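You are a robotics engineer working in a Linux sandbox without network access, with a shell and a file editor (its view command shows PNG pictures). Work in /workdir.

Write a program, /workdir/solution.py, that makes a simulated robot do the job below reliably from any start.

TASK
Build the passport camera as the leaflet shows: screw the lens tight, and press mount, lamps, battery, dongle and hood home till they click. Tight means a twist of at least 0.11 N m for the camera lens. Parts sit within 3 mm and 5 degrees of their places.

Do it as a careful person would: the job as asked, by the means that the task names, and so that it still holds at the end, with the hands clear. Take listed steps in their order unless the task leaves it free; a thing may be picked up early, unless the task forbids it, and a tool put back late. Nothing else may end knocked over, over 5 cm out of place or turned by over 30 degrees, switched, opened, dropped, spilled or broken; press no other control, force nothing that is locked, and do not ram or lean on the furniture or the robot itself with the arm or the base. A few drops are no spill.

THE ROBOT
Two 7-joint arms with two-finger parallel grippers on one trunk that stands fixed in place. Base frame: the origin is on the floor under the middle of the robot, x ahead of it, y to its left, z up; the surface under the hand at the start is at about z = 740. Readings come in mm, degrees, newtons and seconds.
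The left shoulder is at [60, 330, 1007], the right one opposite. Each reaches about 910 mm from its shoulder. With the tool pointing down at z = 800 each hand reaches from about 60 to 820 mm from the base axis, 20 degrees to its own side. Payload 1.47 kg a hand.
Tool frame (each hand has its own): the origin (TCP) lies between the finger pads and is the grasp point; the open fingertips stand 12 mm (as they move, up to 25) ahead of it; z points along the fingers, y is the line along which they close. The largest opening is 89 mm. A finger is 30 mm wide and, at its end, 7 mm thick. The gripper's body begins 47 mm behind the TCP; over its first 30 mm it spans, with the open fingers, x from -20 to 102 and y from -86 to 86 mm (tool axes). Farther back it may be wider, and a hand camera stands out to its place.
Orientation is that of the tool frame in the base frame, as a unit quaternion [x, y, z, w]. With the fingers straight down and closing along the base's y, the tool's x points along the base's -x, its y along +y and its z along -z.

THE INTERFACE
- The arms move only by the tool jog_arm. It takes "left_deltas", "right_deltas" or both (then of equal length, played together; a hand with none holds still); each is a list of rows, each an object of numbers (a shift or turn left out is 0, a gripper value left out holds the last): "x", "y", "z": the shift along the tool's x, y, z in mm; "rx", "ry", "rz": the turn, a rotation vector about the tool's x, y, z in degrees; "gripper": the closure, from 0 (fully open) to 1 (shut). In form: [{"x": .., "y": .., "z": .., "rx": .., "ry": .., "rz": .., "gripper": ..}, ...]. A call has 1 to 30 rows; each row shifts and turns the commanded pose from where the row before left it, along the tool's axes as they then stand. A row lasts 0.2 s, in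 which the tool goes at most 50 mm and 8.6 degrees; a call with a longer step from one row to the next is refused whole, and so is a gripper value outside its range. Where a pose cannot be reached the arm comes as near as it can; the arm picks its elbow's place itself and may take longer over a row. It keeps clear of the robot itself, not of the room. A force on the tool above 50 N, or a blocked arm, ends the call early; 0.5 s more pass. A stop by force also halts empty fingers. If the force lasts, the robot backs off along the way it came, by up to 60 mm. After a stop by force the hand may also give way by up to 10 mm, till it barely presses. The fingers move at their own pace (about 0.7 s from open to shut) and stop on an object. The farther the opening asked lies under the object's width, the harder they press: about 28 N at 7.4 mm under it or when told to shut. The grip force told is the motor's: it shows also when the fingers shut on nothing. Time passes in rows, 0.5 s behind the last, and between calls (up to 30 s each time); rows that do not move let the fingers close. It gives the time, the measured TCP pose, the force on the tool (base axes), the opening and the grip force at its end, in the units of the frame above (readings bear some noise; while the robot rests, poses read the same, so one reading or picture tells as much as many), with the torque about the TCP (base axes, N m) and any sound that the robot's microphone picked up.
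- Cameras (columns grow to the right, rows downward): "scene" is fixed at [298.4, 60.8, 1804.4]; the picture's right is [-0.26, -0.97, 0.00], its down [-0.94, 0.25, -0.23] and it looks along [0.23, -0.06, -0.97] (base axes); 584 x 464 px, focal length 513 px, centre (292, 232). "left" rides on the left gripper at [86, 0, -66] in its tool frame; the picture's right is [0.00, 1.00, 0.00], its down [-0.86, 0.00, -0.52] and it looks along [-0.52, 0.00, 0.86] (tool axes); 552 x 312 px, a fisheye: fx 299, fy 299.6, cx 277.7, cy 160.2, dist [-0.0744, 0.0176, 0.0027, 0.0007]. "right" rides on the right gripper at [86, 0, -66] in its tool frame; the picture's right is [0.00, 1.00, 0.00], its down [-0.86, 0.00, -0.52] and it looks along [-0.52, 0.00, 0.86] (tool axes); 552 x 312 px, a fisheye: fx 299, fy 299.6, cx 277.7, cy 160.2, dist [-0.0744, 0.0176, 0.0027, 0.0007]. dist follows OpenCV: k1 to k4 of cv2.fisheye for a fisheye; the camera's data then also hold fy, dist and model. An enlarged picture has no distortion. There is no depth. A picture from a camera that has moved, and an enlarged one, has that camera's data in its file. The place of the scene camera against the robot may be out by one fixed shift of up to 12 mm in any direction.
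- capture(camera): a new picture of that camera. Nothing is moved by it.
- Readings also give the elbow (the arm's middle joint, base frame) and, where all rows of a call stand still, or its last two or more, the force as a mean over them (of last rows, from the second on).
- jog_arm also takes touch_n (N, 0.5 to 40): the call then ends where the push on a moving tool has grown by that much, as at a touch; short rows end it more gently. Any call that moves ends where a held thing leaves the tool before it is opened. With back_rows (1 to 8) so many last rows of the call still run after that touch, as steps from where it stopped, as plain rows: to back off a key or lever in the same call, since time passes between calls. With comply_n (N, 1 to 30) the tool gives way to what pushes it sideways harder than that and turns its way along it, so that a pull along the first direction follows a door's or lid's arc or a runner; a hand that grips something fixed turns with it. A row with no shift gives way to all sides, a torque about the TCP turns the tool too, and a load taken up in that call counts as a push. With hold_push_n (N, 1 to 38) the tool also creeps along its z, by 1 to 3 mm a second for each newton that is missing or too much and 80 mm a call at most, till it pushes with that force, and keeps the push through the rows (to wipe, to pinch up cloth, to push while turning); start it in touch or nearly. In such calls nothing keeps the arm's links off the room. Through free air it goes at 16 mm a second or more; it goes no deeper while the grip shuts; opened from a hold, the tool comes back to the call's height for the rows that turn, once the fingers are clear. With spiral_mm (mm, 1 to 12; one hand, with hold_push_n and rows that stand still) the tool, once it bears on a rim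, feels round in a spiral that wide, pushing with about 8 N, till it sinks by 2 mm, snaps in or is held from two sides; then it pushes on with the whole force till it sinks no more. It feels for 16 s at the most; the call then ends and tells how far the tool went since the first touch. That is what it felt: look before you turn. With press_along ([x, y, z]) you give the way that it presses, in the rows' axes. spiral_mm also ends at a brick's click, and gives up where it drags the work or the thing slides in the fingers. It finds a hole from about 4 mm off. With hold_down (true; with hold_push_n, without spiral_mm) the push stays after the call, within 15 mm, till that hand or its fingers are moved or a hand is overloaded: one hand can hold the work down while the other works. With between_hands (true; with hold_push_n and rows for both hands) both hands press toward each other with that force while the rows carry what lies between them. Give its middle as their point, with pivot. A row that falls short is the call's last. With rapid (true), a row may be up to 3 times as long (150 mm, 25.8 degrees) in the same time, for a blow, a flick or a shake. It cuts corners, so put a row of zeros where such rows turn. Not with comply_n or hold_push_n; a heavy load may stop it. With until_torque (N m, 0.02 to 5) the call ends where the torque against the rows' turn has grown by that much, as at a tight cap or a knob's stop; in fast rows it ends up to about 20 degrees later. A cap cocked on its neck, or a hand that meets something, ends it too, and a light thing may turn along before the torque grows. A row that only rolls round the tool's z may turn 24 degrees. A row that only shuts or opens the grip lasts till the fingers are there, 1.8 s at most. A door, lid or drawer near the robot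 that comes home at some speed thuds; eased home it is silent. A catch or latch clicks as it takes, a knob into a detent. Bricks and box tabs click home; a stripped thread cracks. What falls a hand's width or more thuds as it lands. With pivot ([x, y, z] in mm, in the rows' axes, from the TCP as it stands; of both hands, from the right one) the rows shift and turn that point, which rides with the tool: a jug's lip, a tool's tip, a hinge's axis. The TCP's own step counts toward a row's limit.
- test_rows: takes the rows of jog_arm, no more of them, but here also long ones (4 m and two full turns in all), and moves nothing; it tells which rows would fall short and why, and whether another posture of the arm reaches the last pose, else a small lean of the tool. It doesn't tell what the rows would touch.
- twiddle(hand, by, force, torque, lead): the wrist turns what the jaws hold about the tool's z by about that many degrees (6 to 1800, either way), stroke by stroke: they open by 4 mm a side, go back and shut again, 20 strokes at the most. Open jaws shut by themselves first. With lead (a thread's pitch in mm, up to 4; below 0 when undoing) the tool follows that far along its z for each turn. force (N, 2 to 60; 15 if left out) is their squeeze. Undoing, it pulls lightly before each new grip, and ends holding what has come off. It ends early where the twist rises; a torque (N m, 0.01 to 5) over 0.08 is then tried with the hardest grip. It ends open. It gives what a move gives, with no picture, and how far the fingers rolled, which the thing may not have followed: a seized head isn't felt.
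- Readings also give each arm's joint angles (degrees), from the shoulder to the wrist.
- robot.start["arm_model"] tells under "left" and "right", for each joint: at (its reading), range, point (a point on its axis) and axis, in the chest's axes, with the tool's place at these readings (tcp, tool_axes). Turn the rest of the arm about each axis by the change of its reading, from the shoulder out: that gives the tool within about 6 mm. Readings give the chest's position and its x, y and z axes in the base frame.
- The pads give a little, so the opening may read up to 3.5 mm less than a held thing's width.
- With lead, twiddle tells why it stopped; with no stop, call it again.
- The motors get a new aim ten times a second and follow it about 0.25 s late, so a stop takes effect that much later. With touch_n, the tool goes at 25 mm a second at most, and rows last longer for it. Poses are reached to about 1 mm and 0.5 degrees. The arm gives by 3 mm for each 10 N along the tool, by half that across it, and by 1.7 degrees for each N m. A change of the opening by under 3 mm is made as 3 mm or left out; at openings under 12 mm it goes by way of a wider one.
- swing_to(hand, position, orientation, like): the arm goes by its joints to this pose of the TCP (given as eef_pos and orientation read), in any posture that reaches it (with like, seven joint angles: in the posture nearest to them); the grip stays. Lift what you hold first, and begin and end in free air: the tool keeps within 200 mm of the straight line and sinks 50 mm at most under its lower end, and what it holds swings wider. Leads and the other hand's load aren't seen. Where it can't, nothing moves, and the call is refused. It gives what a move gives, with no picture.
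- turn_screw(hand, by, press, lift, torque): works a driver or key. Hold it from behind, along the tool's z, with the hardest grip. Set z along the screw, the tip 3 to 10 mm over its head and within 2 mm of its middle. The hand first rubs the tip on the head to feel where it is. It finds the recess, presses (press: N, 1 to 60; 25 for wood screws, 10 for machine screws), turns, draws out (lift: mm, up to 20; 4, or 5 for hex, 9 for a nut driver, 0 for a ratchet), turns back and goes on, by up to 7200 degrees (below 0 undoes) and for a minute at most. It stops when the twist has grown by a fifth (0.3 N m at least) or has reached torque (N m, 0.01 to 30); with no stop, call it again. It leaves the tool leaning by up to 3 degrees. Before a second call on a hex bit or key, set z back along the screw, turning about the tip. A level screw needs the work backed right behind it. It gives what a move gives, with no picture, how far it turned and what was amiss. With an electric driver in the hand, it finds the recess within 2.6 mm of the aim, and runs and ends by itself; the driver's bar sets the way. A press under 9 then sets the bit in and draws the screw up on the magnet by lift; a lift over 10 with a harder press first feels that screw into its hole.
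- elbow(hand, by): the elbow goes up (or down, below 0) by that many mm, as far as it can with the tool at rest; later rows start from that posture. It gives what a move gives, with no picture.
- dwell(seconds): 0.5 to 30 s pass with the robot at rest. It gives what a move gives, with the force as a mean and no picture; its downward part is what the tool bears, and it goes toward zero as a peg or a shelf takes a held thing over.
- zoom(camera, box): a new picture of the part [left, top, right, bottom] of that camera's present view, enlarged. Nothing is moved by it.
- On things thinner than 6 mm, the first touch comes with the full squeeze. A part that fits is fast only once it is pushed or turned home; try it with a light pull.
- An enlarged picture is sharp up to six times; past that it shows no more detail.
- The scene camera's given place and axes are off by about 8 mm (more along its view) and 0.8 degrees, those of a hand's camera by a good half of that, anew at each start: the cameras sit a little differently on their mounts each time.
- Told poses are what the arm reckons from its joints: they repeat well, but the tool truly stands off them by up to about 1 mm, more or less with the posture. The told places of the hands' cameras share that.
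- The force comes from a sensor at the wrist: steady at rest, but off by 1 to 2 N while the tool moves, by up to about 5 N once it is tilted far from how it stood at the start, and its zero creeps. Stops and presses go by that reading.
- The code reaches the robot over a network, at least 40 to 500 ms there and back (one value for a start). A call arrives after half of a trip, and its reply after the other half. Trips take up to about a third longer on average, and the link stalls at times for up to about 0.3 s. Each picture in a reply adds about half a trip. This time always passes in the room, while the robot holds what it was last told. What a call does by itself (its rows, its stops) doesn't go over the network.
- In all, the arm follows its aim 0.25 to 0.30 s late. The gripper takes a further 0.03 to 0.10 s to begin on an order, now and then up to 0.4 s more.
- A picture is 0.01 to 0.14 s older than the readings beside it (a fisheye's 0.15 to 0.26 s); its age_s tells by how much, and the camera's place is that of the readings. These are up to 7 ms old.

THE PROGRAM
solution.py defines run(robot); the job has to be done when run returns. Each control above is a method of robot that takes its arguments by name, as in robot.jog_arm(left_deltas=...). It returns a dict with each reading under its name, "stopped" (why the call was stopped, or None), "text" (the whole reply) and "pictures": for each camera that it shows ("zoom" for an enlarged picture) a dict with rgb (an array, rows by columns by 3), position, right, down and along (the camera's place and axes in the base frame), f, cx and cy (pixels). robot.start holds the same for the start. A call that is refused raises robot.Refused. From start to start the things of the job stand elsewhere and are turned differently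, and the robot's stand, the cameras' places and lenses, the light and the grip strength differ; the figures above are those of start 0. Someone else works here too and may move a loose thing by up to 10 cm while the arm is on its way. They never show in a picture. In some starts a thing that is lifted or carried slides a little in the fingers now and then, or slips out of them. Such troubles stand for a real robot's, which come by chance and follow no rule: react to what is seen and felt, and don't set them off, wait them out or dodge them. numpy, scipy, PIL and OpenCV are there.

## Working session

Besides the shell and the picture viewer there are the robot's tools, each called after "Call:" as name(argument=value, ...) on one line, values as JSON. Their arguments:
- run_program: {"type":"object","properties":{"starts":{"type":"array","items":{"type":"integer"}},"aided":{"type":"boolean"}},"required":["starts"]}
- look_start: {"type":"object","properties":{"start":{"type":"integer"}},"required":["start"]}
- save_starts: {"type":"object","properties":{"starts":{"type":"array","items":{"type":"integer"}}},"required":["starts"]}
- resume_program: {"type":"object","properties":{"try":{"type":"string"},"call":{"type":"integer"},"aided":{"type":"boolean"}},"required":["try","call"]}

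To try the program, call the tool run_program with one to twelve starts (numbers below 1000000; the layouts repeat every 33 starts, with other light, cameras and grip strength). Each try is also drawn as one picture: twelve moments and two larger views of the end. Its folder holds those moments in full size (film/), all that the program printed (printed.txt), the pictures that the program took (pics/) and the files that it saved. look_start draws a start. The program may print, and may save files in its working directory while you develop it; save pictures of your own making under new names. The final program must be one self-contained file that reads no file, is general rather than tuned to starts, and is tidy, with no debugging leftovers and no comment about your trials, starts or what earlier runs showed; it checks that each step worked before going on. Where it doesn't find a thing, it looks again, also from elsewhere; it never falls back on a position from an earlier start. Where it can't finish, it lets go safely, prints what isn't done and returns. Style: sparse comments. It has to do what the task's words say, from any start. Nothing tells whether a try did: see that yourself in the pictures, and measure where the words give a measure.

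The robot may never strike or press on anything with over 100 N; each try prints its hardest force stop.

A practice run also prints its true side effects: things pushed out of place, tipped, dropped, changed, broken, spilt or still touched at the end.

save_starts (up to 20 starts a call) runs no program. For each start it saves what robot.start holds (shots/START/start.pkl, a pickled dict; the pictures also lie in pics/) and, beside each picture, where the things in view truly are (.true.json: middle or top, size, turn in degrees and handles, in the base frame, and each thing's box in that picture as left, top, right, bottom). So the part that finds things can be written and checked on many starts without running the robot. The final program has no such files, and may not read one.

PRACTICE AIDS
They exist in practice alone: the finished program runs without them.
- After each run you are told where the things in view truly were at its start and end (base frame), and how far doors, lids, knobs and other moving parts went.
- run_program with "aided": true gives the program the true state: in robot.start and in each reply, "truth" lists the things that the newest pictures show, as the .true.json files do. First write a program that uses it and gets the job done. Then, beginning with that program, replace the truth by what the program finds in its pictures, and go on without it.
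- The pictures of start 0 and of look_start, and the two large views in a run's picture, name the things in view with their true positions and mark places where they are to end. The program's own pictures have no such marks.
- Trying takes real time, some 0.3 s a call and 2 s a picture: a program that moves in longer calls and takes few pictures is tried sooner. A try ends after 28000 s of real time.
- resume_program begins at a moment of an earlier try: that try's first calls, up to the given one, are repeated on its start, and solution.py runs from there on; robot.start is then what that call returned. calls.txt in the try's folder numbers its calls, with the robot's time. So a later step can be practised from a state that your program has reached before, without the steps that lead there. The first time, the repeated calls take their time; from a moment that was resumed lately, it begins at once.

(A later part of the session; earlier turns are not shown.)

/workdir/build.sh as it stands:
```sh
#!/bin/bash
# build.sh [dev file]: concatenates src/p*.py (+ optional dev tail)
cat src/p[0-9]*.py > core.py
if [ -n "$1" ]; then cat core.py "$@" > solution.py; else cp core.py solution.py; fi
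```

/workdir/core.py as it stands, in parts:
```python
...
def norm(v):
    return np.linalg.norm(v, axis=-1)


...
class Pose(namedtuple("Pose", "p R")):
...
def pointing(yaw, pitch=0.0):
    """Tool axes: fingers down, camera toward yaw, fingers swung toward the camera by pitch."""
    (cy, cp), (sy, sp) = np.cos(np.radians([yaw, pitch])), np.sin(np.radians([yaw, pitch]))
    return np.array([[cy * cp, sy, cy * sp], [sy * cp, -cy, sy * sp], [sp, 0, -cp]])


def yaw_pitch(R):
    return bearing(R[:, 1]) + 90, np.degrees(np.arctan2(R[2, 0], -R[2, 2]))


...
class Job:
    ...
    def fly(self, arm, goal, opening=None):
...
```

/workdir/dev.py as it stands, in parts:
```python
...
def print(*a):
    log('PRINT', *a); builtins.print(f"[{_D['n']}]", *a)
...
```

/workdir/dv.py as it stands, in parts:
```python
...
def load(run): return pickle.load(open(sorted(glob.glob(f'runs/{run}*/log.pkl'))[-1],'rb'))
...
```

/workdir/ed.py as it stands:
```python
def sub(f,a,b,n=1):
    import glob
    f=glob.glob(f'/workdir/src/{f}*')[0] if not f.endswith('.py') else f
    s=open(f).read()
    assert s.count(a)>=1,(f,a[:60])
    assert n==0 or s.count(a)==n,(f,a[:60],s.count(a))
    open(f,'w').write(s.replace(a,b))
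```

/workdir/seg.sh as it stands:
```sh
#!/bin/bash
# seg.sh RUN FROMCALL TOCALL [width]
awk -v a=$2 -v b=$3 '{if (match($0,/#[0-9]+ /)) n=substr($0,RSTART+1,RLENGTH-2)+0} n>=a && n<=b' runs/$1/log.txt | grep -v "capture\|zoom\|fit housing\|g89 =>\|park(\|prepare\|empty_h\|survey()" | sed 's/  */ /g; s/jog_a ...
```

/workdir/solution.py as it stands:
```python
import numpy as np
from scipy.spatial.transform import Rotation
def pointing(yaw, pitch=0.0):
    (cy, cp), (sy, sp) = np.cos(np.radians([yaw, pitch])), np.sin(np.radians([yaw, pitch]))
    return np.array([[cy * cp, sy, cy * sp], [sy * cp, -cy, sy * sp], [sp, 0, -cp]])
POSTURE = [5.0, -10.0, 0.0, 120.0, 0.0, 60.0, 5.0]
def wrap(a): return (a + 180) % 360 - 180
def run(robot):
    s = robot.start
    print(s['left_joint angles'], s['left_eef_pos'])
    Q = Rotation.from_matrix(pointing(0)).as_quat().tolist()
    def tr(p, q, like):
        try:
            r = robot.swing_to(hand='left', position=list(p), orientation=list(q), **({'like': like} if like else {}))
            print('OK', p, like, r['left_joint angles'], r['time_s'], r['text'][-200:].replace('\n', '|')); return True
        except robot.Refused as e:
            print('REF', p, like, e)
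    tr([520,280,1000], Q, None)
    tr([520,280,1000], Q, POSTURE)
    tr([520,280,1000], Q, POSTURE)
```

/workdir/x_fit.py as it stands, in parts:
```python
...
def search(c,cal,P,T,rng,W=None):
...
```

```bash
cd /workdir && cat > t39.py <<'EOF'
import pickle, numpy as np
from scipy.spatial.transform import Rotation as Ro
np.set_printoptions(precision=0, suppress=True)
m=pickle.load(open('/workdir/shots/0/start.pkl','rb'))['arm_model']['left']
def fk(J):
    p=np.array(m['tcp']); R=np.array(m['tool_axes']).T
    for i in reversed(range(7)):
        a=np.array(m['axis'][i]); a/=np.linalg.norm(a); Q=Ro.from_rotvec(a*(J[i]-m['at'][i]),degrees=True).as_matrix()
        p=Q@(p-m['point'][i])+m['point'][i]; R=Q@R
    return p+[0,0,1007],R
G=[14,-2,-8,114,0,68,6]
for name,a,b in [('ref a',[48,-19,-56,136,-132,-14,103],G),('ref b',[40,44,-52,66,-165,-86,95],G),('ok c',[112,-25,-121,107,-147,-50,86],G),('ok d',[67,-43,-70,142,13,31,-76],G),('ref e',[48,-19,-56,136,-132,-14,103],[48,-19,-56,136,48,14,-77]),('ok f',[48,-19,-56,136,-132,-14,103],[39.7, 40.2, -62.1, 74.8, -145.0, -84.7, 160.9])]:
    P=[fk(np.add(a,s*np.subtract(b,a))) for s in np.linspace(0,1,21)]
    p=np.array([x[0] for x in P]); 
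    print(name,p[0],p[-1],'dev',np.linalg.norm(p-p[-1],axis=1).max().round(),'sink',(min(p[0,2],p[-1,2])-p[:,2].min()).round(),'tilt',np.array([np.degrees(np.arccos(-x[1][2,2])) for x in P[::3]]))
EOF
python t39.py; grep -h -B1 "swing_to.*520.00.*1000.00" runs/0[12]*/log.txt | grep -o "#[0-9]* .*" | sed 's/jog_arm//; s/position=([^)]*)//; s/F\[[^]]*\]//' | cut -c1-130 | tail -70
```

```text
ref a [519. 276. 999.] [522. 281. 998.] dev 175.0 sink 0.0 tilt [52. 59. 61. 56. 46. 32. 13.]
ref b [520. 282. 994.] [522. 281. 998.] dev 311.0 sink 24.0 tilt [18. 21. 52. 70. 69. 50. 22.]
ok c [ 519.  279. 1001.] [522. 281. 998.] dev 299.0 sink 0.0 tilt [48. 65. 75. 74. 63. 44. 19.]
ok d [518. 275. 997.] [522. 281. 998.] dev 59.0 sink 0.0 tilt [52. 46. 38. 30. 22. 14.  6.]
ref e [519. 276. 999.] [ 592.  407. 1027.] dev 152.0 sink 0.0 tilt [52. 58. 59. 58. 54. 50. 50.]
ok f [519. 276. 999.] [ 520.  280. 1000.] dev 33.0 sink 0.0 tilt [52. 48. 43. 36. 28. 18.  8.]
#337 644s L  15r => <519.5,279.4,999.5 y-0 p36> w88.7  
#338 646s L swing_to   => <519.4,280.3,1000.0 y0 p0> w88.7  J[  2  -3   4 115   0  68   6] 
#347 670s R  15r => <520.1,-280.4,1000.2 y-0 p36> w88.7  
#348 671s R swing_to   => <520.2,-280.3,999.9 y-0 p0> w88.7  J[  5  -3   1 114   0  68   6] 
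#468 950s R  14r => <519.8,-280.6,1000.0 y0 p36> w88.7  
#469 951s R swing_to   => <519.9,-280.2,999.7 y0 p-0> w88.7  J[  6  -2   0 114   0  68   6] 
#132 250s R  15r => <519.8,-279.8,1000.1 y-0 p36> w88.5  
#133 252s R swing_to   => <520.1,-279.6,1000.2 y-0 p-0> w88.5  J[  4  -2   2 114   0  68   6] 
#328 671s R  20r => <519.9,-279.1,999.5 y-0 p52> w18.9  J[-13 -20   7 147 -97  -6  95] 
#329 swing_to   REFUSED
#343 700s R  15r => <520.2,-279.4,1000.0 y0 p52> w32.7  J[-21 -20  14 146 -99  -9  98] 
#344 704s R swing_to   => <520.0,-279.3,1000.3 y0 p0> w32.7  J[  6  -2   0 114   0  68   6] 
#486 980s L  14r => <519.2,279.2,1000.2 y-0 p36> w88.8  
#487 981s L swing_to   => <520.3,279.9,1000.5 y0 p-0> w88.8  J[  3  -2   3 114   0  68   6] 
#329 816s L  18r => <519.3,281.2,999.4 y-60 p48> w32.7  
#330 819s L swing_to   => <520.6,279.6,1000.1 y-0 p-0> w32.7  J[ 12  -2  -5 114   0  68   6] 
#455 1124s R  13r => <519.8,-279.5,999.2 y0 p36> w88.8  
#456 1126s R swing_to   => <520.4,-280.5,1000.1 y0 p-0> w88.8  J[  7  -2  -1 114   0  68   6] 
#633 1547s L  15r => <519.7,280.4,1000.2 y0 p36> w88.8  
#634 1549s L swing_to   => <520.6,279.8,999.8 y0 p0> w88.8  J[  5  -2   1 114   0  68   6] 
#718 1774s R  13r => <520.3,-280.1,1000.0 y0 p36> w88.8  
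#719 1776s R swing_to   => <520.3,-281.0,1000.1 y0 p0> w88.8  J[  5  -2   1 114   0  68   6] 
#110 230s L  12r => <520.0,279.7,999.8 y0 p36> w88.7  
#111 232s L swing_to   => <520.4,279.6,1000.7 y-0 p-0> w88.7  J[  7  -2   0 114   0  68   6] 
#162 321s R  15r => <520.1,-279.7,1000.2 y-0 p36> w88.8  
#163 322s R swing_to   => <520.0,-279.6,999.7 y0 p-0> w88.8  J[  7  -2   0 114   0  68   6] 
#458 1044s L  15r => <520.0,280.5,999.6 y0 p36> w88.8  
#459 1046s L swing_to   => <520.1,279.7,1000.2 y-0 p0> w88.8  J[  3  -3   3 114   0  68   6] 
#149 348s R  15r => <520.2,-279.9,999.7 y0 p36> w88.7  
#150 349s R swing_to   => <520.2,-280.0,999.7 y0 p0> w88.7  J[  2  -2   4 114   0  68   6] 
#157 372s L  19r => <519.9,280.2,1000.5 y10 p14> w52.0  J[ 123   24 -122  127   22   54    0] 
#158 375s L swing_to   => <519.8,280.2,1000.0 y0 p0> w52.0  J[ 10  -2  -4 114   0  68   7] 
#302 699s R  14r => <520.0,-279.4,999.9 y30 p-0> w34.4  J[  36   37  -54   74 -150  -83  135] 
#303 704s R swing_to   => <519.4,-279.7,999.4 y-0 p-0> w34.4  J[ 11  -2  -5 114   0  68   7] 
#433 977s R  14r => <519.5,-279.8,999.9 y-0 p36> w88.4  
#434 979s R swing_to   => <520.1,-280.2,1000.5 y0 p0> w88.4  J[  4  -2   2 114   0  68   6] 
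#522 1235s R  14r => <520.4,-278.8,1000.0 y-15 p0> w18.7  J[ 119    6 -115  114    6   68   17] 
#523 swing_to   REFUSED
#527 1243s R  11r => <519.6,-279.7,999.8 y-0 p0> w26.8  J[108 -53 -73 110 -50  90  45] 
#528 1246s R swing_to   => <519.8,-280.1,999.8 y-0 p-0> w26.8  J[  9  -2  -3 114   0  68   6] 
#354 778s R  15r => <520.2,-279.8,999.0 y-0 p36> w88.4  
#355 780s R swing_to   => <519.8,-280.4,999.5 y-0 p-0> w88.4  J[  5  -2   1 114   0  68   6] 
#441 974s L  16r => <520.4,280.1,999.1 y30 p-0> w25.7  J[  90   36 -102  112   37   79    7] 
#442 977s L swing_to   => <520.1,279.2,999.7 y0 p-0> w25.7  J[ 20  -2 -13 114  -1  68   7] 
#593 1364s L  19r => <519.9,280.3,999.2 y-30 p52> w32.5  J[ 64 -48 -72 151 -65  10  13] 
#594 1366s L swing_to   => <519.8,279.8,999.9 y-0 p0> w32.5  J[  8  -3  -1 114   0  68   6] 
#642 1498s L  19r => <520.8,281.2,999.3 y-30 p48> w32.8  J[  31   -6  -48  131 -118  -34   84] 
#643 1501s L swing_to   => <519.8,279.5,999.6 y-0 p0> w32.8  J[ 10  -3  -4 114   0  68   6] 
#906 2132s L  14r => <520.0,279.3,1000.6 y-99 p52> w42.0  J[ 97 -72 -82 111 -20  75 -77] 
#907 2134s L swing_to   => <520.4,280.1,999.2 y0 p0> w42.0  J[ 10  -2  -4 114   0  68   6] 
#402 847s R  18r => <520.1,-281.6,999.9 y30 p17> w32.7  
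#403 848s R swing_to   => <519.6,-280.1,1000.3 y-0 p0> w32.7  J[  1  -3   5 114   0  68   6] 
#556 1206s R  14r => <520.4,-280.6,999.9 y-0 p36> w88.8  
#557 1208s R swing_to   => <520.3,-280.1,999.2 y0 p-0> w88.8  J[  4  -2   2 114   0  68   6] 
#626 1354s R  13r => <519.4,-280.5,1000.8 y-36 p38> w12.0  
#627 1355s R swing_to   => <520.3,-280.2,999.9 y0 p-0> w12.0  J[  8  -2  -2 114   0  68   6] 
#831 1816s R  14r => <519.8,-279.8,999.8 y0 p36> w88.5  J[-116   37  127  144  -63   38   53] 
#832 1820s R swing_to   => <520.2,-280.0,1000.6 y-0 p0> w88.5  J[  7  -2  -1 114   0  68   6] 
#184 460s L  20r => <519.8,280.3,999.7 y-30 p7> w23.5  J[ 94 -41 -72 119 -40  72   6] 
#185 462s L swing_to   => <520.0,280.5,999.8 y0 p-0> w23.5  J[  8  -2  -2 114   0  68   6] 
#802 2072s L  16r => <520.0,279.9,1000.2 y-30 p-0> w42.1  J[-58  -5  62 114   5  69 -28] 
#803 2074s L swing_to   => <519.9,279.4,999.9 y-0 p-0> w42.1  J[  2  -2   4 114   0  68   6] 
#367 754s L  24r => <520.9,280.2,1000.9 y-20 p52> w18.9  J[  48  -19  -56  136 -132  -14  103] 
#368 swing_to   REFUSED
#370 760s L  10r => <519.8,279.9,998.4 y-80 p-18> w18.9  J[  40   44  -52   66 -165  -86   95] 
#371 swing_to   REFUSED
#377 777s L  16r => <520.1,280.2,1000.1 y-60 p48> w33.1  J[ 112  -25 -121  107 -147  -50   86] 
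#378 781s L swing_to   => <520.6,279.8,1000.1 y0 p0> w33.1  J[ 14  -2  -8 114   0  68   6] 
#398 822s L  17r => <521.1,278.8,999.7 y-60 p52> w18.9  J[ 67 -43 -70 142  13  31 -76] 
#399 825s L swing_to   => <520.4,279.7,1000.2 y-0 p0> w18.9  J[  8  -2  -1 114   0  68   6] 
```

```bash
cd /workdir && python - <<'EOF'
import glob,re
for f in sorted(glob.glob('runs/*/log.txt')):
    L=[l.strip() for l in open(f) if re.search(r'#\d+ ',l) and ('jog_arm' in l or 'swing_to' in l)]
    state={}
    for i,l in enumerate(L):
        m=re.search(r'#(\d+) \d+s ([LR]) .*=> (<[^>]*>).*?(J\[[^\]]*\])?( |$)',l)
        j=re.search(r'J\[([^\]]*)\]',l)
        if not m: continue
        h=m[2]
        J=list(map(int,j[1].split())) if j else None
        prev=state.get(h)
        if prev and prev[0] and abs(prev[0][4])>100 and prev[0][5]>0 and int(re.search(r'(\d+)r',l)[1] if re.search(r'(\d+)r',l) else 0)>9 and 'hold_push' not in l and 'touch_n' not in l:
            print(f[5:-8],m[1],prev[1],prev[0],'->',m[3],J,'FAIL' if 'out of reach' in l else '')
        state[h]=(J,m[3])
EOF
```

```text
018_start5 340 <534.0,-137.8,768.1 y-21 p52> [44, 41, 4, 102, -120, 25, 137] -> <446.1,53.1,833.7 y-98 p-38> None 
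018_start6 489 <613.5,-128.7,845.0 y-0 p52> [-25, 28, 49, 125, -123, 36, 124] -> <481.5,-116.8,801.1 y60 p-38> None 
018_start6 553 <613.5,-128.4,818.7 y-0 p53> [-84, -69, 112, 119, 135, 16, -63] -> <327.7,-529.5,960.1 y-30 p-0> None 
019_start11 416 <607.5,-0.5,852.2 y5 p52> [54, 29, -24, 111, -104, 15, 131] -> <328.7,-530.3,957.9 y-30 p-0> None 
020_start13 149 <478.8,214.0,812.2 y55 p30> [175, -94, -88, 97, -113, 69, 41] -> <480.2,212.8,911.4 y55 p30> [176, -73, -91, 95, -92, 63, 40] FAIL
020_start16 352 <564.2,-178.9,854.4 y0 p52> [-7, 10, 25, 135, -134, 23, 144] -> <589.6,-178.6,860.2 y-0 p0> None 
020_start19 121 <435.3,175.0,810.6 y60 p45> [57, 33, 0, 104, 137, 3, -139] -> <330.6,-531.1,959.2 y-30 p-0> [72, -25, -90, 115, 153, -68, -157] 
022_start16 328 <763.3,-165.6,775.6 y-0 p52> [0, 50, 14, 88, -125, 18, 124] -> <519.9,-279.1,999.5 y-0 p52> [-13, -20, 7, 147, -97, -6, 95] 
022_start16 343 <390.9,-319.7,811.8 y-0 p52> [56, -41, -81, 174, -163, 35, 121] -> <520.2,-279.4,1000.0 y0 p52> [-21, -20, 14, 146, -99, -9, 98] 
023_start0 329 <393.7,69.0,812.5 y-60 p48> [28, 1, 6, 152, 132, 26, -153] -> <519.3,281.2,999.4 y-60 p48> None 
023_start0 510 <483.0,-49.5,770.0 y20 p30> [26, 22, 1, 128, -104, 4, 110] -> <392.7,-260.4,803.6 y0 p-30> None 
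023_start0 589 <368.8,114.1,822.8 y30 p48> [58, 17, 0, 130, -118, 23, 139] -> <380.0,119.9,823.5 y45 p-0> None 
023_start0 751 <542.3,-60.9,849.8 y-3 p52> [15, 30, 35, 116, -103, 45, 123] -> <490.1,401.4,829.2 y30 p-0> None 
024_start13 593 <370.1,45.0,805.8 y-30 p52> [65, 2, -19, 154, -154, 29, 168] -> <519.9,280.3,999.2 y-30 p52> [64, -48, -72, 151, -65, 10, 13] 
024_start13 642 <368.1,46.7,806.1 y-30 p48> [18, 2, 26, 152, -152, 24, 162] -> <520.8,281.2,999.3 y-30 p48> [31, -6, -48, 131, -118, -34, 84] 
024_start13 685 <369.2,-153.6,823.3 y-30 p48> [78, 22, -19, 122, -110, 17, 137] -> <379.1,-160.6,823.9 y-45 p0> None 
024_start16 732 <564.4,-179.9,853.7 y0 p52> [3, 10, 15, 134, -135, 22, 146] -> <590.6,-178.2,859.0 y0 p0> None 
024_start16 998 <425.6,-49.1,775.1 y30 p52> [8, 16, 30, 147, -163, 34, 163] -> <391.6,-32.3,804.1 y30 p-37> None 
024_start7 725 <612.5,-97.3,852.4 y-1 p52> [57, 26, -36, 118, -116, 11, 144] -> <639.5,-98.3,859.8 y-0 p0> None 
025_start1 375 <580.4,-87.3,853.5 y10 p52> [35, 18, -10, 123, -136, 15, 148] -> <606.6,-82.7,859.1 y15 p0> None 
025_start5 367 <534.7,-137.6,769.0 y-20 p52> [35, 42, 14, 103, -121, 30, 133] -> <520.9,280.2,1000.9 y-20 p52> [48, -19, -56, 136, -132, -14, 103] 
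```

```bash
cd /workdir && cat > e20.py <<'EOF'
from ed import sub
sub('p6', '''    @property
    def contorted(self):
        """Whether the shoulder or the wrist has drifted over into its mirrored posture, where joints soon run out."""
        return abs(self.joints[2]) > 75 or abs(self.joints[4]) > 110
''', '''    @property
    def wrist_flipped(self):
        return abs(self.joints[4]) > 90 and self.joints[5] < 10

    @property
    def contorted(self):
        """Whether the arm has drifted into a mirrored posture, where joints soon run out."""
        return abs(self.joints[2]) > 75 or self.wrist_flipped
''')
sub('p7', '''            self.fly(arm, Pose(rest, arm.aim.R))
''', '''            self.fly(arm, Pose(rest, arm.aim.R if arm.wrist_flipped else pointing(yaw_pitch(arm.aim.R)[0])))
''')
EOF
python e20.py && ./build.sh dev.py && awk 'length>120' core.py | wc -l
```

```text
26
```

Call:
run_program(starts=[5,6,9,12,16,14], aided=true)

```text
start 5: the program ran to its end; ended at 1025 s after 460 calls; force stops 0; side effects: none; picture: runs/029_start5/film.png
truly, at the start (base frame, mm): camera housing middle [530.0, 20.0, 760.0], turned 173.0 degrees; sensor board middle [757.0, 196.0, 756.0], turned -88.0 degrees; lens filter middle [719.0, -176.0, 745.0], turned -110.0 degrees; lens mount middle [677.0, 211.0, 747.0], turned 124.0 degrees; camera lens middle [603.0, 379.0, 762.0], turned -113.0 degrees; lens hood middle [875.0, 248.0, 752.0], turned 51.0 degrees; iris emitter middle [764.0, -53.0, 750.0], turned 177.0 degrees; flash pod middle [769.0, -449.0, 750.0], turned -143.0 degrees; flash pod middle [698.0, -490.0, 750.0], turned 71.0 degrees; flash pod middle [737.0, -390.0, 750.0], turned 166.0 degrees; iris emitter middle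 [669.0, -394.0, 750.0], turned 128.0 degrees; flash pod middle [508.0, -330.0, 750.0], turned 40.0 degrees; flash pod middle [473.0, -246.0, 750.0], turned -10.0 degrees; flash pod middle [592.0, -412.0, 750.0], turned 81.0 degrees; camera battery middle [906.0, -301.0, 751.0], turned -151.0 degrees; signing dongle middle [553.0, -144.0, 746.0], turned -110.0 degrees
truly, at the end (base frame, mm): camera housing middle [530.0, 21.0, 760.0], turned 173.0 degrees; sensor board middle [561.0, 17.0, 772.0], turned 173.0 degrees; lens filter middle [560.0, 17.0, 783.0], turned -93.0 degrees; lens mount middle [560.0, 17.0, 777.0], turned 173.0 degrees; camera lens middle [560.0, 17.0, 801.0], turned -139.0 degrees; lens hood middle [560.0, 17.0, 827.0], turned 22.0 degrees; iris emitter middle [620.0, 10.0, 777.0], turned -168.0 degrees; flash pod middle [607.0, 54.0, 777.0], turned -97.0 degrees; flash pod middle [568.0, 77.0, 777.0], turned 131.0 degrees; flash pod middle [597.0, -30.0, 777.0], turned -164.0 degrees; iris emitter middle [501.0, 24.0, 777.0], turned 174.0 degrees; flash pod middle [523.0, 64.0, 777.0], turned 70.0 degrees; flash pod middle [513.0, -20.0, 777.0], turned 5.0 degrees; flash pod middle [553.0, -43.0, 777.0], turned 126.0 degrees; camera battery middle [439.0, 2.0, 777.0], turned -7.0 degrees; signing dongle middle [448.0, 76.0, 788.0], turned 173.0 degrees
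[460] The camera is built.
calls 460 time 1024.5

start 6: the program ran to its end; ended at 881 s after 426 calls; force stops 0; side effects: none; picture: runs/029_start6/film.png
truly, at the start (base frame, mm): camera housing middle [684.0, -40.0, 760.0], turned -90.0 degrees; sensor board middle [626.0, 175.0, 756.0], turned -77.0 degrees; lens filter middle [424.0, 161.0, 745.0], turned 13.0 degrees; lens mount middle [725.0, 289.0, 747.0], turned -70.0 degrees; camera lens middle [538.0, 70.0, 762.0], turned 44.0 degrees; lens hood middle [833.0, 272.0, 752.0], turned -152.0 degrees; iris emitter middle [789.0, -99.0, 750.0], turned -22.0 degrees; flash pod middle [535.0, -149.0, 750.0], turned -25.0 degrees; flash pod middle [665.0, -236.0, 750.0], turned -12.0 degrees; flash pod middle [593.0, -405.0, 750.0], turned 87.0 degrees; iris emitter middle [742.0, -248.0, 750.0], turned 12.0 degrees; flash pod middle [782.0, -203.0, 750.0], turned 177.0 degrees; flash pod middle [661.0, -395.0, 750.0], turned -94.0 degrees; flash pod middle [762.0, -444.0, 750.0], turned -41.0 degrees; camera battery middle [546.0, -31.0, 751.0], turned -19.0 degrees; signing dongle middle [556.0, -321.0, 746.0], turned -37.0 degrees
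truly, at the end (base frame, mm): camera housing middle [684.0, -40.0, 760.0], turned -90.0 degrees; sensor board middle [684.0, -10.0, 772.0], turned -90.0 degrees; lens filter middle [684.0, -10.0, 783.0], turned -20.0 degrees; lens mount middle [684.0, -10.0, 777.0], turned -92.0 degrees; camera lens middle [684.0, -10.0, 800.0], turned 28.0 degrees; lens hood middle [684.0, -10.0, 827.0], turned 174.0 degrees; iris emitter middle [684.0, -70.0, 777.0], turned -22.0 degrees; flash pod middle [624.0, -10.0, 777.0], turned -25.0 degrees; flash pod middle [726.0, -52.0, 777.0], turned 2.0 degrees; flash pod middle [641.0, 32.0, 777.0], turned 131.0 degrees; iris emitter middle [684.0, 50.0, 777.0], turned 43.0 degrees; flash pod middle [744.0, -10.0, 777.0], turned -169.0 degrees; flash pod middle [641.0, -53.0, 777.0], turned -65.0 degrees; flash pod middle [726.0, 32.0, 777.0], turned 5.0 degrees; camera battery middle [714.0, -128.0, 777.0], turned -90.0 degrees; signing dongle middle [639.0, -128.0, 788.0], turned 90.0 degrees
[63] Looking again: the mount is not where it was
[426] The camera is built.
calls 426 time 881.4

start 9: the program ran to its end; ended at 841 s after 401 calls; force stops 0; side effects: none; picture: runs/029_start9/film.png
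truly, at the start (base frame, mm): camera housing middle [660.0, -23.0, 760.0], turned -102.0 degrees; sensor board middle [629.0, 222.0, 756.0], turned -76.0 degrees; lens filter middle [352.0, 139.0, 745.0], turned -63.0 degrees; lens mount middle [446.0, 4.0, 747.0], turned -89.0 degrees; camera lens middle [830.0, 361.0, 762.0], turned -70.0 degrees; lens hood middle [462.0, 342.0, 752.0], turned 73.0 degrees; iris emitter middle [609.0, -369.0, 750.0], turned -128.0 degrees; flash pod middle [482.0, 78.0, 750.0], turned 17.0 degrees; flash pod middle [516.0, -54.0, 750.0], turned -166.0 degrees; flash pod middle [444.0, -228.0, 750.0], turned -37.0 degrees; iris emitter middle [484.0, -106.0, 750.0], turned -167.0 degrees; flash pod middle [557.0, -299.0, 750.0], turned 27.0 degrees; flash pod middle [423.0, -189.0, 750.0], turned 93.0 degrees; flash pod middle [518.0, -182.0, 750.0], turned -167.0 degrees; camera battery middle [599.0, -209.0, 751.0], turned -171.0 degrees; signing dongle middle [813.0, -250.0, 746.0], turned 123.0 degrees
truly, at the end (base frame, mm): camera housing middle [660.0, -23.0, 760.0], turned -102.0 degrees; sensor board middle [666.0, 6.0, 772.0], turned -102.0 degrees; lens mount middle [666.0, 6.0, 777.0], turned -103.0 degrees; camera lens middle [666.0, 6.0, 801.0], turned -100.0 degrees; lens hood middle [666.0, 6.0, 827.0], turned 43.0 degrees; iris emitter middle [679.0, 64.0, 777.0], turned -83.0 degrees; flash pod middle [634.0, 56.0, 777.0], turned 2.0 degrees; flash pod middle [699.0, -45.0, 777.0], turned -165.0 degrees; flash pod middle [616.0, -26.0, 777.0], turned -22.0 degrees; iris emitter middle [653.0, -53.0, 777.0], turned -168.0 degrees; flash pod middle [725.0, -7.0, 777.0], turned 42.0 degrees; flash pod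 middle [608.0, 19.0, 777.0], turned 108.0 degrees; flash pod middle [717.0, 38.0, 777.0], turned -152.0 degrees; camera battery middle [670.0, -116.0, 777.0], turned -102.0 degrees; signing dongle middle [597.0, -100.0, 788.0], turned 77.0 degrees; board rest middle [619.0, 264.0, 745.0], turned -76.0 degrees
[401] The camera is built.
calls 401 time 841.4

start 12: the program ran to its end; ended at 994 s after 462 calls; force stops 1, the hardest at 56 N; side effects: none; picture: runs/029_start12/film.png
truly, at the start (base frame, mm): camera housing middle [692.0, -17.0, 760.0], turned 89.0 degrees; sensor board middle [673.0, 171.0, 756.0], turned -74.0 degrees; lens filter middle [557.0, 247.0, 745.0], turned 125.0 degrees; lens mount middle [761.0, 147.0, 747.0], turned 104.0 degrees; camera lens middle [749.0, 392.0, 762.0], turned -118.0 degrees; lens hood middle [493.0, 105.0, 752.0], turned 121.0 degrees; iris emitter middle [709.0, -329.0, 750.0], turned -95.0 degrees; flash pod middle [536.0, -107.0, 750.0], turned -73.0 degrees; flash pod middle [794.0, -420.0, 750.0], turned 166.0 degrees; flash pod middle [485.0, -74.0, 750.0], turned 10.0 degrees; iris emitter middle [635.0, -331.0, 750.0], turned 179.0 degrees; flash pod middle [794.0, -167.0, 750.0], turned -127.0 degrees; flash pod middle [497.0, -326.0, 750.0], turned -119.0 degrees; flash pod middle [585.0, -297.0, 750.0], turned -84.0 degrees; camera battery middle [520.0, 8.0, 751.0], turned -37.0 degrees; signing dongle middle [717.0, -213.0, 746.0], turned 8.0 degrees
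truly, at the end (base frame, mm): camera housing middle [692.0, -17.0, 760.0], turned 89.0 degrees; sensor board middle [691.0, -48.0, 772.0], turned -92.0 degrees; lens mount middle [691.0, -47.0, 777.0], turned 89.0 degrees; camera lens middle [691.0, -47.0, 801.0], turned -143.0 degrees; lens hood middle [691.0, -47.0, 827.0], turned 92.0 degrees; iris emitter middle [693.0, 13.0, 777.0], turned -65.0 degrees; flash pod middle [650.0, -4.0, 777.0], turned -58.0 degrees; flash pod middle [735.0, -6.0, 777.0], turned -163.0 degrees; flash pod middle [631.0, -46.0, 777.0], turned 11.0 degrees; iris emitter middle [690.0, -107.0, 777.0], turned 178.0 degrees; flash pod middle [751.0, -49.0, 777.0], turned -112.0 degrees; flash pod middle [648.0, -89.0, 777.0], turned -105.0 degrees; flash pod middle [733.0, -91.0, 777.0], turned -69.0 degrees; camera battery middle [664.0, 71.0, 777.0], turned -91.0 degrees; signing dongle middle [739.0, 70.0, 788.0], turned 88.0 degrees
[137] Looking again: the filter does not go into its seat
[462] The camera is built.
calls 462 time 993.9

start 16: the program ran to its end; ended at 1126 s after 515 calls; force stops 0; side effects: none; picture: runs/029_start16/film.png
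truly, at the start (base frame, mm): camera housing middle [634.0, -90.0, 760.0], turned -90.0 degrees; sensor board middle [521.0, 77.0, 756.0], turned -116.0 degrees; lens filter middle [677.0, 205.0, 745.0], turned -47.0 degrees; lens mount middle [696.0, 95.0, 747.0], turned -172.0 degrees; camera lens middle [432.0, 261.0, 762.0], turned 92.0 degrees; lens hood middle [774.0, 239.0, 752.0], turned 19.0 degrees; iris emitter middle [533.0, -434.0, 750.0], turned 103.0 degrees; flash pod middle [608.0, -539.0, 750.0], turned 4.0 degrees; flash pod middle [740.0, -196.0, 750.0], turned 160.0 degrees; flash pod middle [740.0, -251.0, 750.0], turned -164.0 degrees; iris emitter middle [735.0, -488.0, 750.0], turned 65.0 degrees; flash pod middle [515.0, -104.0, 750.0], turned -114.0 degrees; flash pod middle [804.0, -377.0, 750.0], turned 58.0 degrees; flash pod middle [627.0, -403.0, 750.0], turned 128.0 degrees; camera battery middle [470.0, -192.0, 751.0], turned 127.0 degrees; signing dongle middle [566.0, -333.0, 746.0], turned -87.0 degrees
truly, at the end (base frame, mm): camera housing middle [634.0, -90.0, 760.0], turned -90.0 degrees; sensor board middle [634.0, -60.0, 772.0], turned -90.0 degrees; lens filter middle [633.0, -60.0, 783.0], turned -78.0 degrees; lens mount middle [634.0, -60.0, 777.0], turned -90.0 degrees; camera lens middle [634.0, -60.0, 800.0], turned -104.0 degrees; lens hood middle [634.0, -60.0, 827.0], turned -10.0 degrees; iris emitter middle [634.0, 0.0, 777.0], turned 149.0 degrees; flash pod middle [592.0, -17.0, 777.0], turned 48.0 degrees; flash pod middle [676.0, -102.0, 777.0], turned 159.0 degrees; flash pod middle [677.0, -18.0, 777.0], turned -165.0 degrees; iris emitter middle [634.0, -120.0, 777.0], turned 94.0 degrees;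 flash pod middle [574.0, -60.0, 777.0], turned -117.0 degrees; flash pod middle [694.0, -60.0, 777.0], turned 72.0 degrees; flash pod middle [591.0, -102.0, 777.0], turned 157.0 degrees; camera battery middle [664.0, -178.0, 777.0], turned 90.0 degrees; signing dongle middle [589.0, -178.0, 788.0], turned 90.0 degrees
[353] Looking again: the part slipped out of the fingers
[401] Looking again: the part slipped out of the fingers
[515] The camera is built.
calls 515 time 1125.9

start 14: the program ran to its end; ended at 958 s after 412 calls; force stops 0; side effects: none; picture: runs/029_start14/film.png
truly, at the start (base frame, mm): camera housing middle [597.0, 74.0, 760.0], turned -1.0 degrees; sensor board middle [666.0, 207.0, 756.0], turned -71.0 degrees; lens filter middle [518.0, 197.0, 745.0], turned -162.0 degrees; lens mount middle [629.0, 382.0, 747.0], turned 32.0 degrees; camera lens middle [740.0, 459.0, 762.0], turned 93.0 degrees; lens hood middle [444.0, 284.0, 752.0], turned 41.0 degrees; iris emitter middle [655.0, -333.0, 750.0], turned -158.0 degrees; flash pod middle [553.0, -342.0, 750.0], turned -74.0 degrees; flash pod middle [864.0, -140.0, 750.0], turned -28.0 degrees; flash pod middle [531.0, -111.0, 750.0], turned 62.0 degrees; iris emitter middle [818.0, -273.0, 750.0], turned 113.0 degrees; flash pod middle [490.0, -145.0, 750.0], turned -84.0 degrees; flash pod middle [587.0, -85.0, 750.0], turned -111.0 degrees; flash pod middle [440.0, 69.0, 750.0], turned 92.0 degrees; camera battery middle [715.0, -143.0, 751.0], turned 112.0 degrees; signing dongle middle [695.0, -249.0, 746.0], turned 157.0 degrees
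truly, at the end (base frame, mm): camera housing middle [597.0, 74.0, 760.0], turned -1.0 degrees; sensor board middle [567.0, 74.0, 772.0], turned -1.0 degrees; lens filter middle [567.0, 74.0, 783.0], turned -179.0 degrees; lens mount middle [567.0, 74.0, 777.0], turned -2.0 degrees; camera lens middle [567.0, 74.0, 801.0], turned 53.0 degrees; lens hood middle [567.0, 74.0, 827.0], turned 27.0 degrees; iris emitter middle [507.0, 76.0, 777.0], turned -113.0 degrees; flash pod middle [568.0, 134.0, 777.0], turned -30.0 degrees; flash pod middle [610.0, 116.0, 777.0], turned 1.0 degrees; flash pod middle [566.0, 14.0, 777.0], turned 77.0 degrees; iris emitter middle [627.0, 73.0, 777.0], turned 143.0 degrees; flash pod middle [525.0, 118.0, 777.0], turned -69.0 degrees; flash pod middle [608.0, 31.0, 777.0], turned -112.0 degrees; flash pod middle [524.0, 33.0, 777.0], turned 77.0 degrees; camera battery middle [685.0, 102.0, 777.0], turned 179.0 degrees; signing dongle middle [684.0, 27.0, 788.0], turned 179.0 degrees
[332] Looking again: the lens is not where it was
[412] The camera is built.
calls 412 time 957.4
```

```bash
cd /workdir && ./seg.sh 029_start12 78 185 200 | cut -c1-200; grep "passed its limit" runs/029_start12/log.txt | cut -c1-220
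```

```text
 -> False filter<557.1,246.6,739.8 yaw-0.0 z1.000>TRUE [557.0, 247.0, 745.0] yaw125.0 tilt0 z[740.0, 750.0]
 choose -> (Plan(4.9 l <560.7,246.6,769.8 y0 p14> w24 o38 -> <691.9,-47.4,778.0 yaw-30.0 z1.000>) True) 
 #79 158s L 3r g38 => <560.9,246.2,820.5 y0 p14> w38.0 F[-0.2, 0.3, 0.0] 
 #80 162s L 14r T=5 => <561.6,246.4,769.6 y0 p14> w38.0 F[0.2, 0.3, -0.1] 
 #81 163s L 1r g16 => <561.4,246.3,769.4 y0 p14> w23.6 F[0.1, 0.2, -0.2] 
 -> (Plan(4.9 l <560.7,246.6,769.8 y0 p14> w24 o38 -> <691.9,-47.4,778.0 yaw-30.0 z1.000>) True) 
 insert( L <691.9,-47.4,778.0 yaw-30.0 z1.000> (-30.00 0.00 38))
 #82 167s L 16r => <697.0,-49.4,823.7 y-30 p14> w23.6 F[-0.2, 0.4, 0.0] 
 sight( L (-30.00 0.00 38))
 fit filter moved [ 0.1 -0. 0. ] turn [0.4 0.6 0. ] share 0.71
 fit mount moved [-0.1 0. 0. ] turn [0. 0. 0.1] share 0.96
 -> <691.4,-47.4,777.9 yaw-29.7 z1.000> hold <-11.2,-0.0,27.7 y0 p15> at <693.2,-47.1,794.2 yaw-29.7 z1.000> TRUE [693.0, -47.0, 799.0] yaw96.0 tilt0 z[794.0, 804.0] housing <692.2,-17.5,740.0 yaw88.6
 #84 168s L 2r => <696.3,-49.2,820.3 y-30 p15> w23.6 F[-0.1, 0.5, -0.4] 
 #85 170s L 12r T=4.00 => <695.8,-49.3,812.1 y-30 p14> w23.6 F[0.1, 0.5, -0.1] 9 : TOUCH
 #86 172s L 5r P=5 => <695.5,-49.1,811.8 y-30 p15> w23.6 F[-1.7, 0.7, 6.5] 
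 #87 174s L 5r P=4 => <695.3,-49.0,812.0 y-30 p15> w23.6 F[-0.2, 0.6, 4.2] 
 #88 180s L 30r P=4 => <695.4,-49.1,812.0 y-29 p15> w23.6 F[0.6, -0.5, 3.8] 
 #89 182s L 5r P=8 => <695.4,-49.1,811.9 y-29 p15> w23.6 F[-0.5, 0.9, 8.1] 
 #90 184s L 5r P=2 => <695.2,-49.1,812.1 y-29 p15> w23.6 F[0.8, -0.1, 2.4] 
 enclosed(L)
 #91 185s L 2r => <694.7,-49.0,812.5 y-29 p14> w23.6 F[0.3, 0.0, -0.2] 
 #92 186s L 3r => <692.9,-52.8,813.6 y-29 p15> w23.6 F[0.3, -0.2, 1.0] 
 #93 187s L 3r => <696.7,-45.1,813.6 y-29 p14> w23.6 F[0.0, 0.5, 0.0] 
 #94 188s L 3r => <694.8,-48.7,813.5 y-29 p14> w23.6 F[0.1, 0.2, -0.2] 
 -> False 
 #95 190s L 2r => <695.0,-48.9,823.5 y-29 p14> w23.6 F[-0.1, 0.3, -0.3] 
 #96 191s L 3r => <694.9,-48.9,824.4 y-30 p15> w23.6 F[0.1, 0.5, -0.3] 
 sight( L (-30.00 0.00 38))
 fit filter moved [-0. 0. 0.] turn [ 0.1 0.2 -0. ] share 0.75
 fit mount moved [-0.1 -0. -0. ] turn [0. 0. 0.1] share 0.96
 -> <691.3,-47.8,777.5 yaw-29.8 z1.000> hold <-11.2,-0.0,27.6 y0 p15> at <691.5,-47.0,794.9 yaw-29.9 z1.000> TRUE [691.0, -47.0, 800.0] yaw95.0 tilt1 z[795.0, 805.0] housing <692.1,-17.7,740.0 yaw88.6
 #98 192s L 2r => <694.4,-49.7,820.4 y-30 p15> w23.6 F[0.2, 0.4, -0.4] 
 #99 195s L 12r T=4.00 => <694.5,-49.9,812.1 y-30 p15> w23.6 F[0.3, 0.4, 0.8] 10 : TOUCH
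 #100 196s L 5r P=5 => <694.2,-49.8,811.9 y-30 p15> w23.6 F[0.6, 0.3, 4.5] 
 #101 198s L 5r P=4 => <694.2,-49.8,812.0 y-30 p15> w23.6 F[1.4, 0.1, 3.4] 
 #102 204s L 30r P=4 => <694.6,-49.3,812.1 y-30 p15> w23.6 F[1.1, 0.2, 3.2] 
 #103 206s L 5r P=8 => <694.5,-49.2,811.9 y-30 p15> w23.6 F[-0.3, 0.9, 8.4] 
 #104 208s L 5r P=2 => <694.7,-49.3,812.0 y-30 p15> w23.6 F[-0.2, 0.7, 3.3] 
 enclosed(L)
 #105 209s L 2r => <694.4,-49.2,814.0 y-30 p15> w23.6 F[0.1, 0.4, -0.2] 
 #106 210s L 3r => <692.7,-52.8,813.9 y-30 p15> w23.6 F[0.1, 0.5, -0.2] 
 #107 211s L 3r => <696.3,-45.9,814.3 y-30 p15> w23.6 F[0.0, 0.5, -0.1] 
 #108 212s L 3r => <694.6,-49.5,814.1 y-30 p15> w23.6 F[0.1, 0.8, -0.1] 
 -> False 
 #109 214s L 2r => <694.3,-49.6,824.3 y-30 p15> w23.6 F[0.4, 0.1, 0.0] 
 #110 214s L 2r => <694.4,-49.6,824.5 y-30 p15> w23.6 F[0.5, 0.5, 0.1] 
 sight( L (-30.00 0.00 38))
 fit filter moved [-0. 0. -0.1] turn [-0. -0. 0.] share 0.81
 fit mount moved [-0.1 -0. -0. ] turn [0. 0. 0.1] share 0.96
 -> <691.3,-47.8,777.5 yaw-29.8 z1.000> hold <-11.3,-0.1,27.6 y0 p15> at <691.2,-47.7,794.9 yaw-29.9 z1.000> TRUE [691.0, -48.0, 800.0] yaw95.0 tilt1 z[795.0, 805.0] housing <692.2,-17.8,740.0 yaw88.6
 #112 216s L 2r => <694.2,-49.5,820.5 y-30 p15> w23.6 F[0.3, 0.5, -0.2] 
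 #113 218s L 12r T=4.00 => <694.5,-50.2,812.3 y-30 p15> w23.6 F[-0.2, 0.6, 0.5] 9 : TOUCH
 #114 220s L 5r P=5 => <694.5,-50.1,812.1 y-30 p15> w23.6 F[0.9, 0.3, 5.0] 
 #115 222s L 5r P=4 => <694.6,-50.2,812.1 y-30 p15> w23.6 F[0.0, 0.8, 4.4] 
 #116 228s L 30r P=4 => <695.2,-49.5,812.1 y-30 p15> w23.6 F[-0.2, 1.0, 4.4] 
 #117 230s L 5r P=8 => <694.9,-49.4,812.0 y-30 p15> w23.6 F[-0.7, 1.0, 8.2] 
 #118 231s L 5r P=2 => <694.7,-49.3,812.1 y-30 p15> w23.6 F[1.0, 0.0, 2.5] 
 enclosed(L)
 #119 232s L 2r => <694.7,-49.2,812.6 y-30 p14> w23.6 F[0.4, 0.4, -0.4] 
 #120 234s L 3r => <692.2,-52.7,813.7 y-30 p14> w23.6 F[0.2, 0.5, 1.2] 
 #121 235s L 3r => <695.6,-45.5,813.8 y-30 p14> w23.6 F[0.1, 0.3, 0.5] 
 #122 236s L 3r => <693.7,-49.1,813.4 y-30 p15> w23.6 F[0.1, 0.3, -0.2] 
 -> False 
 #123 237s L 2r => <694.5,-49.3,824.0 y-30 p15> w23.6 F[0.2, 0.6, -0.1] 
 #124 238s L 3r => <694.0,-49.4,822.9 y-29 p15> w23.6 F[0.3, 0.6, -0.3] 
 sight( L (-30.00 0.00 38))
 fit filter moved [-0. 0. -0.] turn [ 0.1 0.2 -0. ] share 0.80
 fit mount moved [-0.1 -0. -0. ] turn [0. 0. 0.1] share 0.94
 -> <691.2,-47.5,777.6 yaw-29.3 z1.000> hold <-11.3,-0.1,27.7 y0 p15> at <690.8,-47.5,793.3 yaw-29.4 z1.000> TRUE [691.0, -47.0, 799.0] yaw96.0 tilt1 z[793.0, 804.0] housing <692.1,-17.5,740.0 yaw88.6
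 #126 240s L 2r => <694.2,-49.3,820.4 y-29 p15> w23.6 F[0.4, 0.3, -0.1] 
 #127 242s L 12r T=4.00 => <694.6,-49.3,812.3 y-29 p15> w23.6 F[0.2, 0.5, 0.6] 9 : TOUCH
 #128 244s L 5r P=5 => <694.5,-49.2,812.1 y-29 p15> w23.6 F[-0.1, 0.9, 5.2] 
 #129 245s L 5r P=4 => <694.4,-49.2,812.1 y-29 p15> w23.6 F[0.4, 0.4, 4.1] 
 #130 252s L 30r P=4 => <693.9,-48.5,812.0 y-29 p15> w23.6 F[0.4, 1.0, 4.4] 
 #131 254s L 5r P=8 => <693.8,-48.4,811.9 y-29 p16> w23.6 F[0.0, 0.7, 7.8] 
 #132 255s L 5r P=2 => <693.8,-48.5,812.1 y-29 p15> w23.6 F[2.2, -0.9, 2.1] 
 enclosed(L)
 #133 256s L 2r => <693.8,-48.6,812.3 y-29 p15> w23.6 F[1.1, -0.7, -0.8] 
 #134 258s L 3r => <690.8,-52.5,813.7 y-29 p15> w23.6 F[0.0, 0.2, 0.8] 
 #135 259s L 3r => <693.9,-47.5,813.4 y-29 p15> w23.6 F[-0.1, -2.8, 1.4] 
 #136 260s L 3r => <694.0,-48.2,813.1 y-29 p15> w23.6 F[1.1, 0.0, 1.4] 
 -> False 
 #137 261s L 2r => <693.4,-48.9,823.1 y-29 p15> w23.6 F[0.7, 0.3, -0.3] 
 SETBACK in insert: the filter does not go into its seat
 PRINT Looking again: the filter does not go into its seat
 #138 263s L 5r => <693.7,-48.9,848.0 y-29 p15> w23.6 F[0.3, 0.5, -0.2] 
 put_aside( L)
 set_down( L <460.0,-200.0,740.0 yaw-60.1 z1.000>)
 #139 266s L 15r => <461.8,-203.7,799.6 y-60 p15> w23.6 F[0.5, 0.3, -0.4] 
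 #140 268s L 6r T=5 => <462.2,-203.1,779.4 y-60 p15> w23.6 F[0.2, 0.3, -0.2] 
 #141 271s L 10r T=4.00 => <462.3,-203.7,769.5 y-60 p15> w23.6 F[0.5, 0.6, 0.1] 10 : TOUCH
 #142 272s L 1r g38 => <462.3,-203.7,769.5 y-60 p15> w37.6 F[0.2, 0.4, -0.2] 
 #143 274s L 5r => <462.3,-203.4,804.6 y-60 p15> w37.6 F[0.4, 0.6, -0.5] 
 #144 277s L 11r => <460.9,-203.1,1079.6 y-60 p15> w37.6 F[0.5, 0.4, -0.5] 
 #152 292s L 24r => <329.9,530.2,959.4 y30 p-0> w88.7 F[0.5, 0.2, -0.1] 
 -> None housing <693.0,-15.5,740.0 yaw88.6 z1.000> loose hoo(492,108):1.18 don(719,-221):1.17 emi(710,-328):1.09 emi(636,-329):1.04 bat(519,11):0.89 len(750,396):0.72 pod(586,-296):1.21 pod(796,-166)
 ==== INSTALL filter [-30. 0. 38.] after call 159
 take( filter<460.8,-198.7,740.0 yaw0.0 z1.000> (-30.00 0.00 38))
 choose -> (Plan(4.5 r <460.8,-198.7,768.3 y15 p0> w24 o38 -> <692.3,-45.5,778.0 yaw0.0 z1.000>) True) 
 #160 314s R 20r g38 => <459.9,-198.4,818.8 y15 p-0> w38.3 F[-0.4, 0.6, -0.2] 
 examine( R filter<460.8,-198.7,740.0 yaw0.0 z1.000>)
 -> False filter<460.9,-199.9,739.8 yaw-0.0 z1.000>TRUE [460.0, -200.0, 745.0] yaw65.0 tilt0 z[740.0, 750.0]
 choose -> (Plan(3.8 r <460.9,-199.9,768.1 y15 p0> w24 o38 -> <692.3,-45.5,778.0 yaw-0.0 z1.000>) True) 
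 #162 316s R 3r g38 => <460.4,-199.9,818.9 y15 p0> w38.3 F[-0.4, 0.2, 0.0] 
 #163 319s R 14r T=5 => <460.6,-199.6,767.7 y15 p0> w38.3 F[-0.2, 0.1, -0.3] 
 #164 321s R 1r g16 => <460.5,-199.7,767.7 y15 p0> w23.9 F[-0.3, 0.2, -0.2] 
 -> (Plan(3.8 r <460.9,-199.9,768.1 y15 p0> w24 o38 -> <692.3,-45.5,778.0 yaw-0.0 z1.000>) True) 
 insert( R <692.3,-45.5,778.0 yaw-0.0 z1.000> (-30.00 0.00 38))
 #165 325s R 15r => <691.5,-45.3,822.3 y15 p-0> w23.9 F[-0.7, 0.4, -0.3] 
 sight( R (-30.00 0.00 38))
 fit filter moved [ 0.1 0. -0.2] turn [-0. 0.1 0. ] share 0.81
 fit mount moved [-0. -0. 0.] turn [0. 0. 0.] share 0.72
 -> <691.3,-47.3,777.2 yaw0.2 z1.000> hold <0.4,0.0,28.1 y15 p0> at <691.8,-45.2,794.2 yaw0.0 z1.000> TRUE [691.0, -46.0, 799.0] yaw65.0 tilt0 z[794.0, 804.0] housing <692.1,-17.3,740.0 yaw88.6 z1.000
 #167 326s R 2r => <690.7,-47.5,818.4 y15 p0> w23.9 F[0.1, -0.2, -0.5] 
 #168 328s R 12r T=4.00 => <690.6,-47.4,809.3 y15 p-0> w23.9 F[0.0, 0.8, 0.2] 9 : TOUCH
 #169 330s R 5r P=5 => <690.5,-47.4,809.3 y15 p0> w23.9 F[-1.1, -0.1, 5.6] 
 #170 332s R 5r P=4 => <690.5,-47.5,809.3 y15 p0> w23.9 F[-0.3, 0.4, 4.3] 
 #171 338s R 30r P=4 => <690.8,-47.3,809.3 y15 p0> w23.9 F[1.0, 0.1, 3.2] 
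 #172 340s R 5r P=8 => <690.6,-47.4,809.3 y15 p1> w23.9 F[1.4, 0.0, 7.2] 
 #173 341s R 5r P=2 => <690.6,-47.3,809.3 y15 p0> w23.9 F[0.3, -0.8, 2.7] 
 #174 342s R 1r g31 => <689.9,-47.3,807.8 y15 p0> w30.4 F[0.2, -0.5, 0.5] 
 #175 344s R 5r => <689.3,-47.2,830.4 y15 p0> w30.4 F[-0.3, 0.1, -0.4] 
 press( filter (-30.00 0.00 38))
 #176 345s R 2r => <689.6,-47.1,840.1 y15 p0> w30.4 F[-0.4, 0.0, -0.1] 
 #177 347s R 6r g0 => <703.2,-44.3,839.3 y15 p7> w0.0 F[0.3, 0.2, -0.6] 
 #179 348s R 2r => <703.1,-43.8,824.1 y15 p7> w0.0 F[-0.4, -0.1, -0.5] 
 #180 351s R 11r T=4.00 => <703.6,-43.5,814.4 y15 p7> w0.0 F[-0.4, 0.4, 0.4] 11 : TOUCH
 #181 353s R 5r P=5 => <703.6,-43.4,814.3 y15 p7> w0.0 F[-0.7, 0.1, 5.6] 
 #182 354s R 5r P=2 => <703.7,-43.4,814.3 y15 p7> w0.0 F[-1.3, -0.3, 2.7] 
 #183 356s R 5r => <703.2,-43.7,837.3 y15 p7> w0.0 F[-0.4, 0.5, -0.5] 
 -> 0.10 
 ==== DONE filter TRUE [691.0, -47.0, 783.0] yaw67.0 tilt0 z[778.0, 788.0] want [691.6 -46.8 778. ] TRUE [692.0, -17.0, 760.0] yaw89.0 tilt0 z[740.0, 781.0]
 ==== INSTALL pod [-30. -60. 26.] after call 183
 take( pod<796.2,-166.1,740.0 yaw0.0 z1.000> (-30.00 -60.00 26))
 choose -> (Plan(4.0 r <795.5,-166.1,777.0 y0 p22> w18.9 o33 -> <751.6,-48.3,766.0 yaw15.0 z1.000>) True) 
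 #184 359s R 9r g33 => <795.4,-166.7,827.5 y0 p22> w32.8 F[-0.2, -0.1, -0.6] 
 examine( R pod<796.2,-166.1,740.0 yaw0.0 z1.000>)
 -> False pod<794.7,-166.4,740.0 yaw0.0 z1.000>TRUE [794.0, -167.0, 750.0] yaw-127.0 tilt0 z[740.0, 761.0]
 choose -> (Plan(3.7 r <794.0,-166.4,777.0 y0 p22> w18.9 o33 -> <751.6,-48.3,766.0 yaw15.0 z1.000>) True) 
  #351 669s R jog_arm 5r hold_push_n=28 => <672.4,74.3,815.6 y15 p15> w0.0 F[-2.7, -1.8, 5.0] heard: snap |  5 : the force on the tool passed its limit at 56 N (the readings are from after the stop)
```

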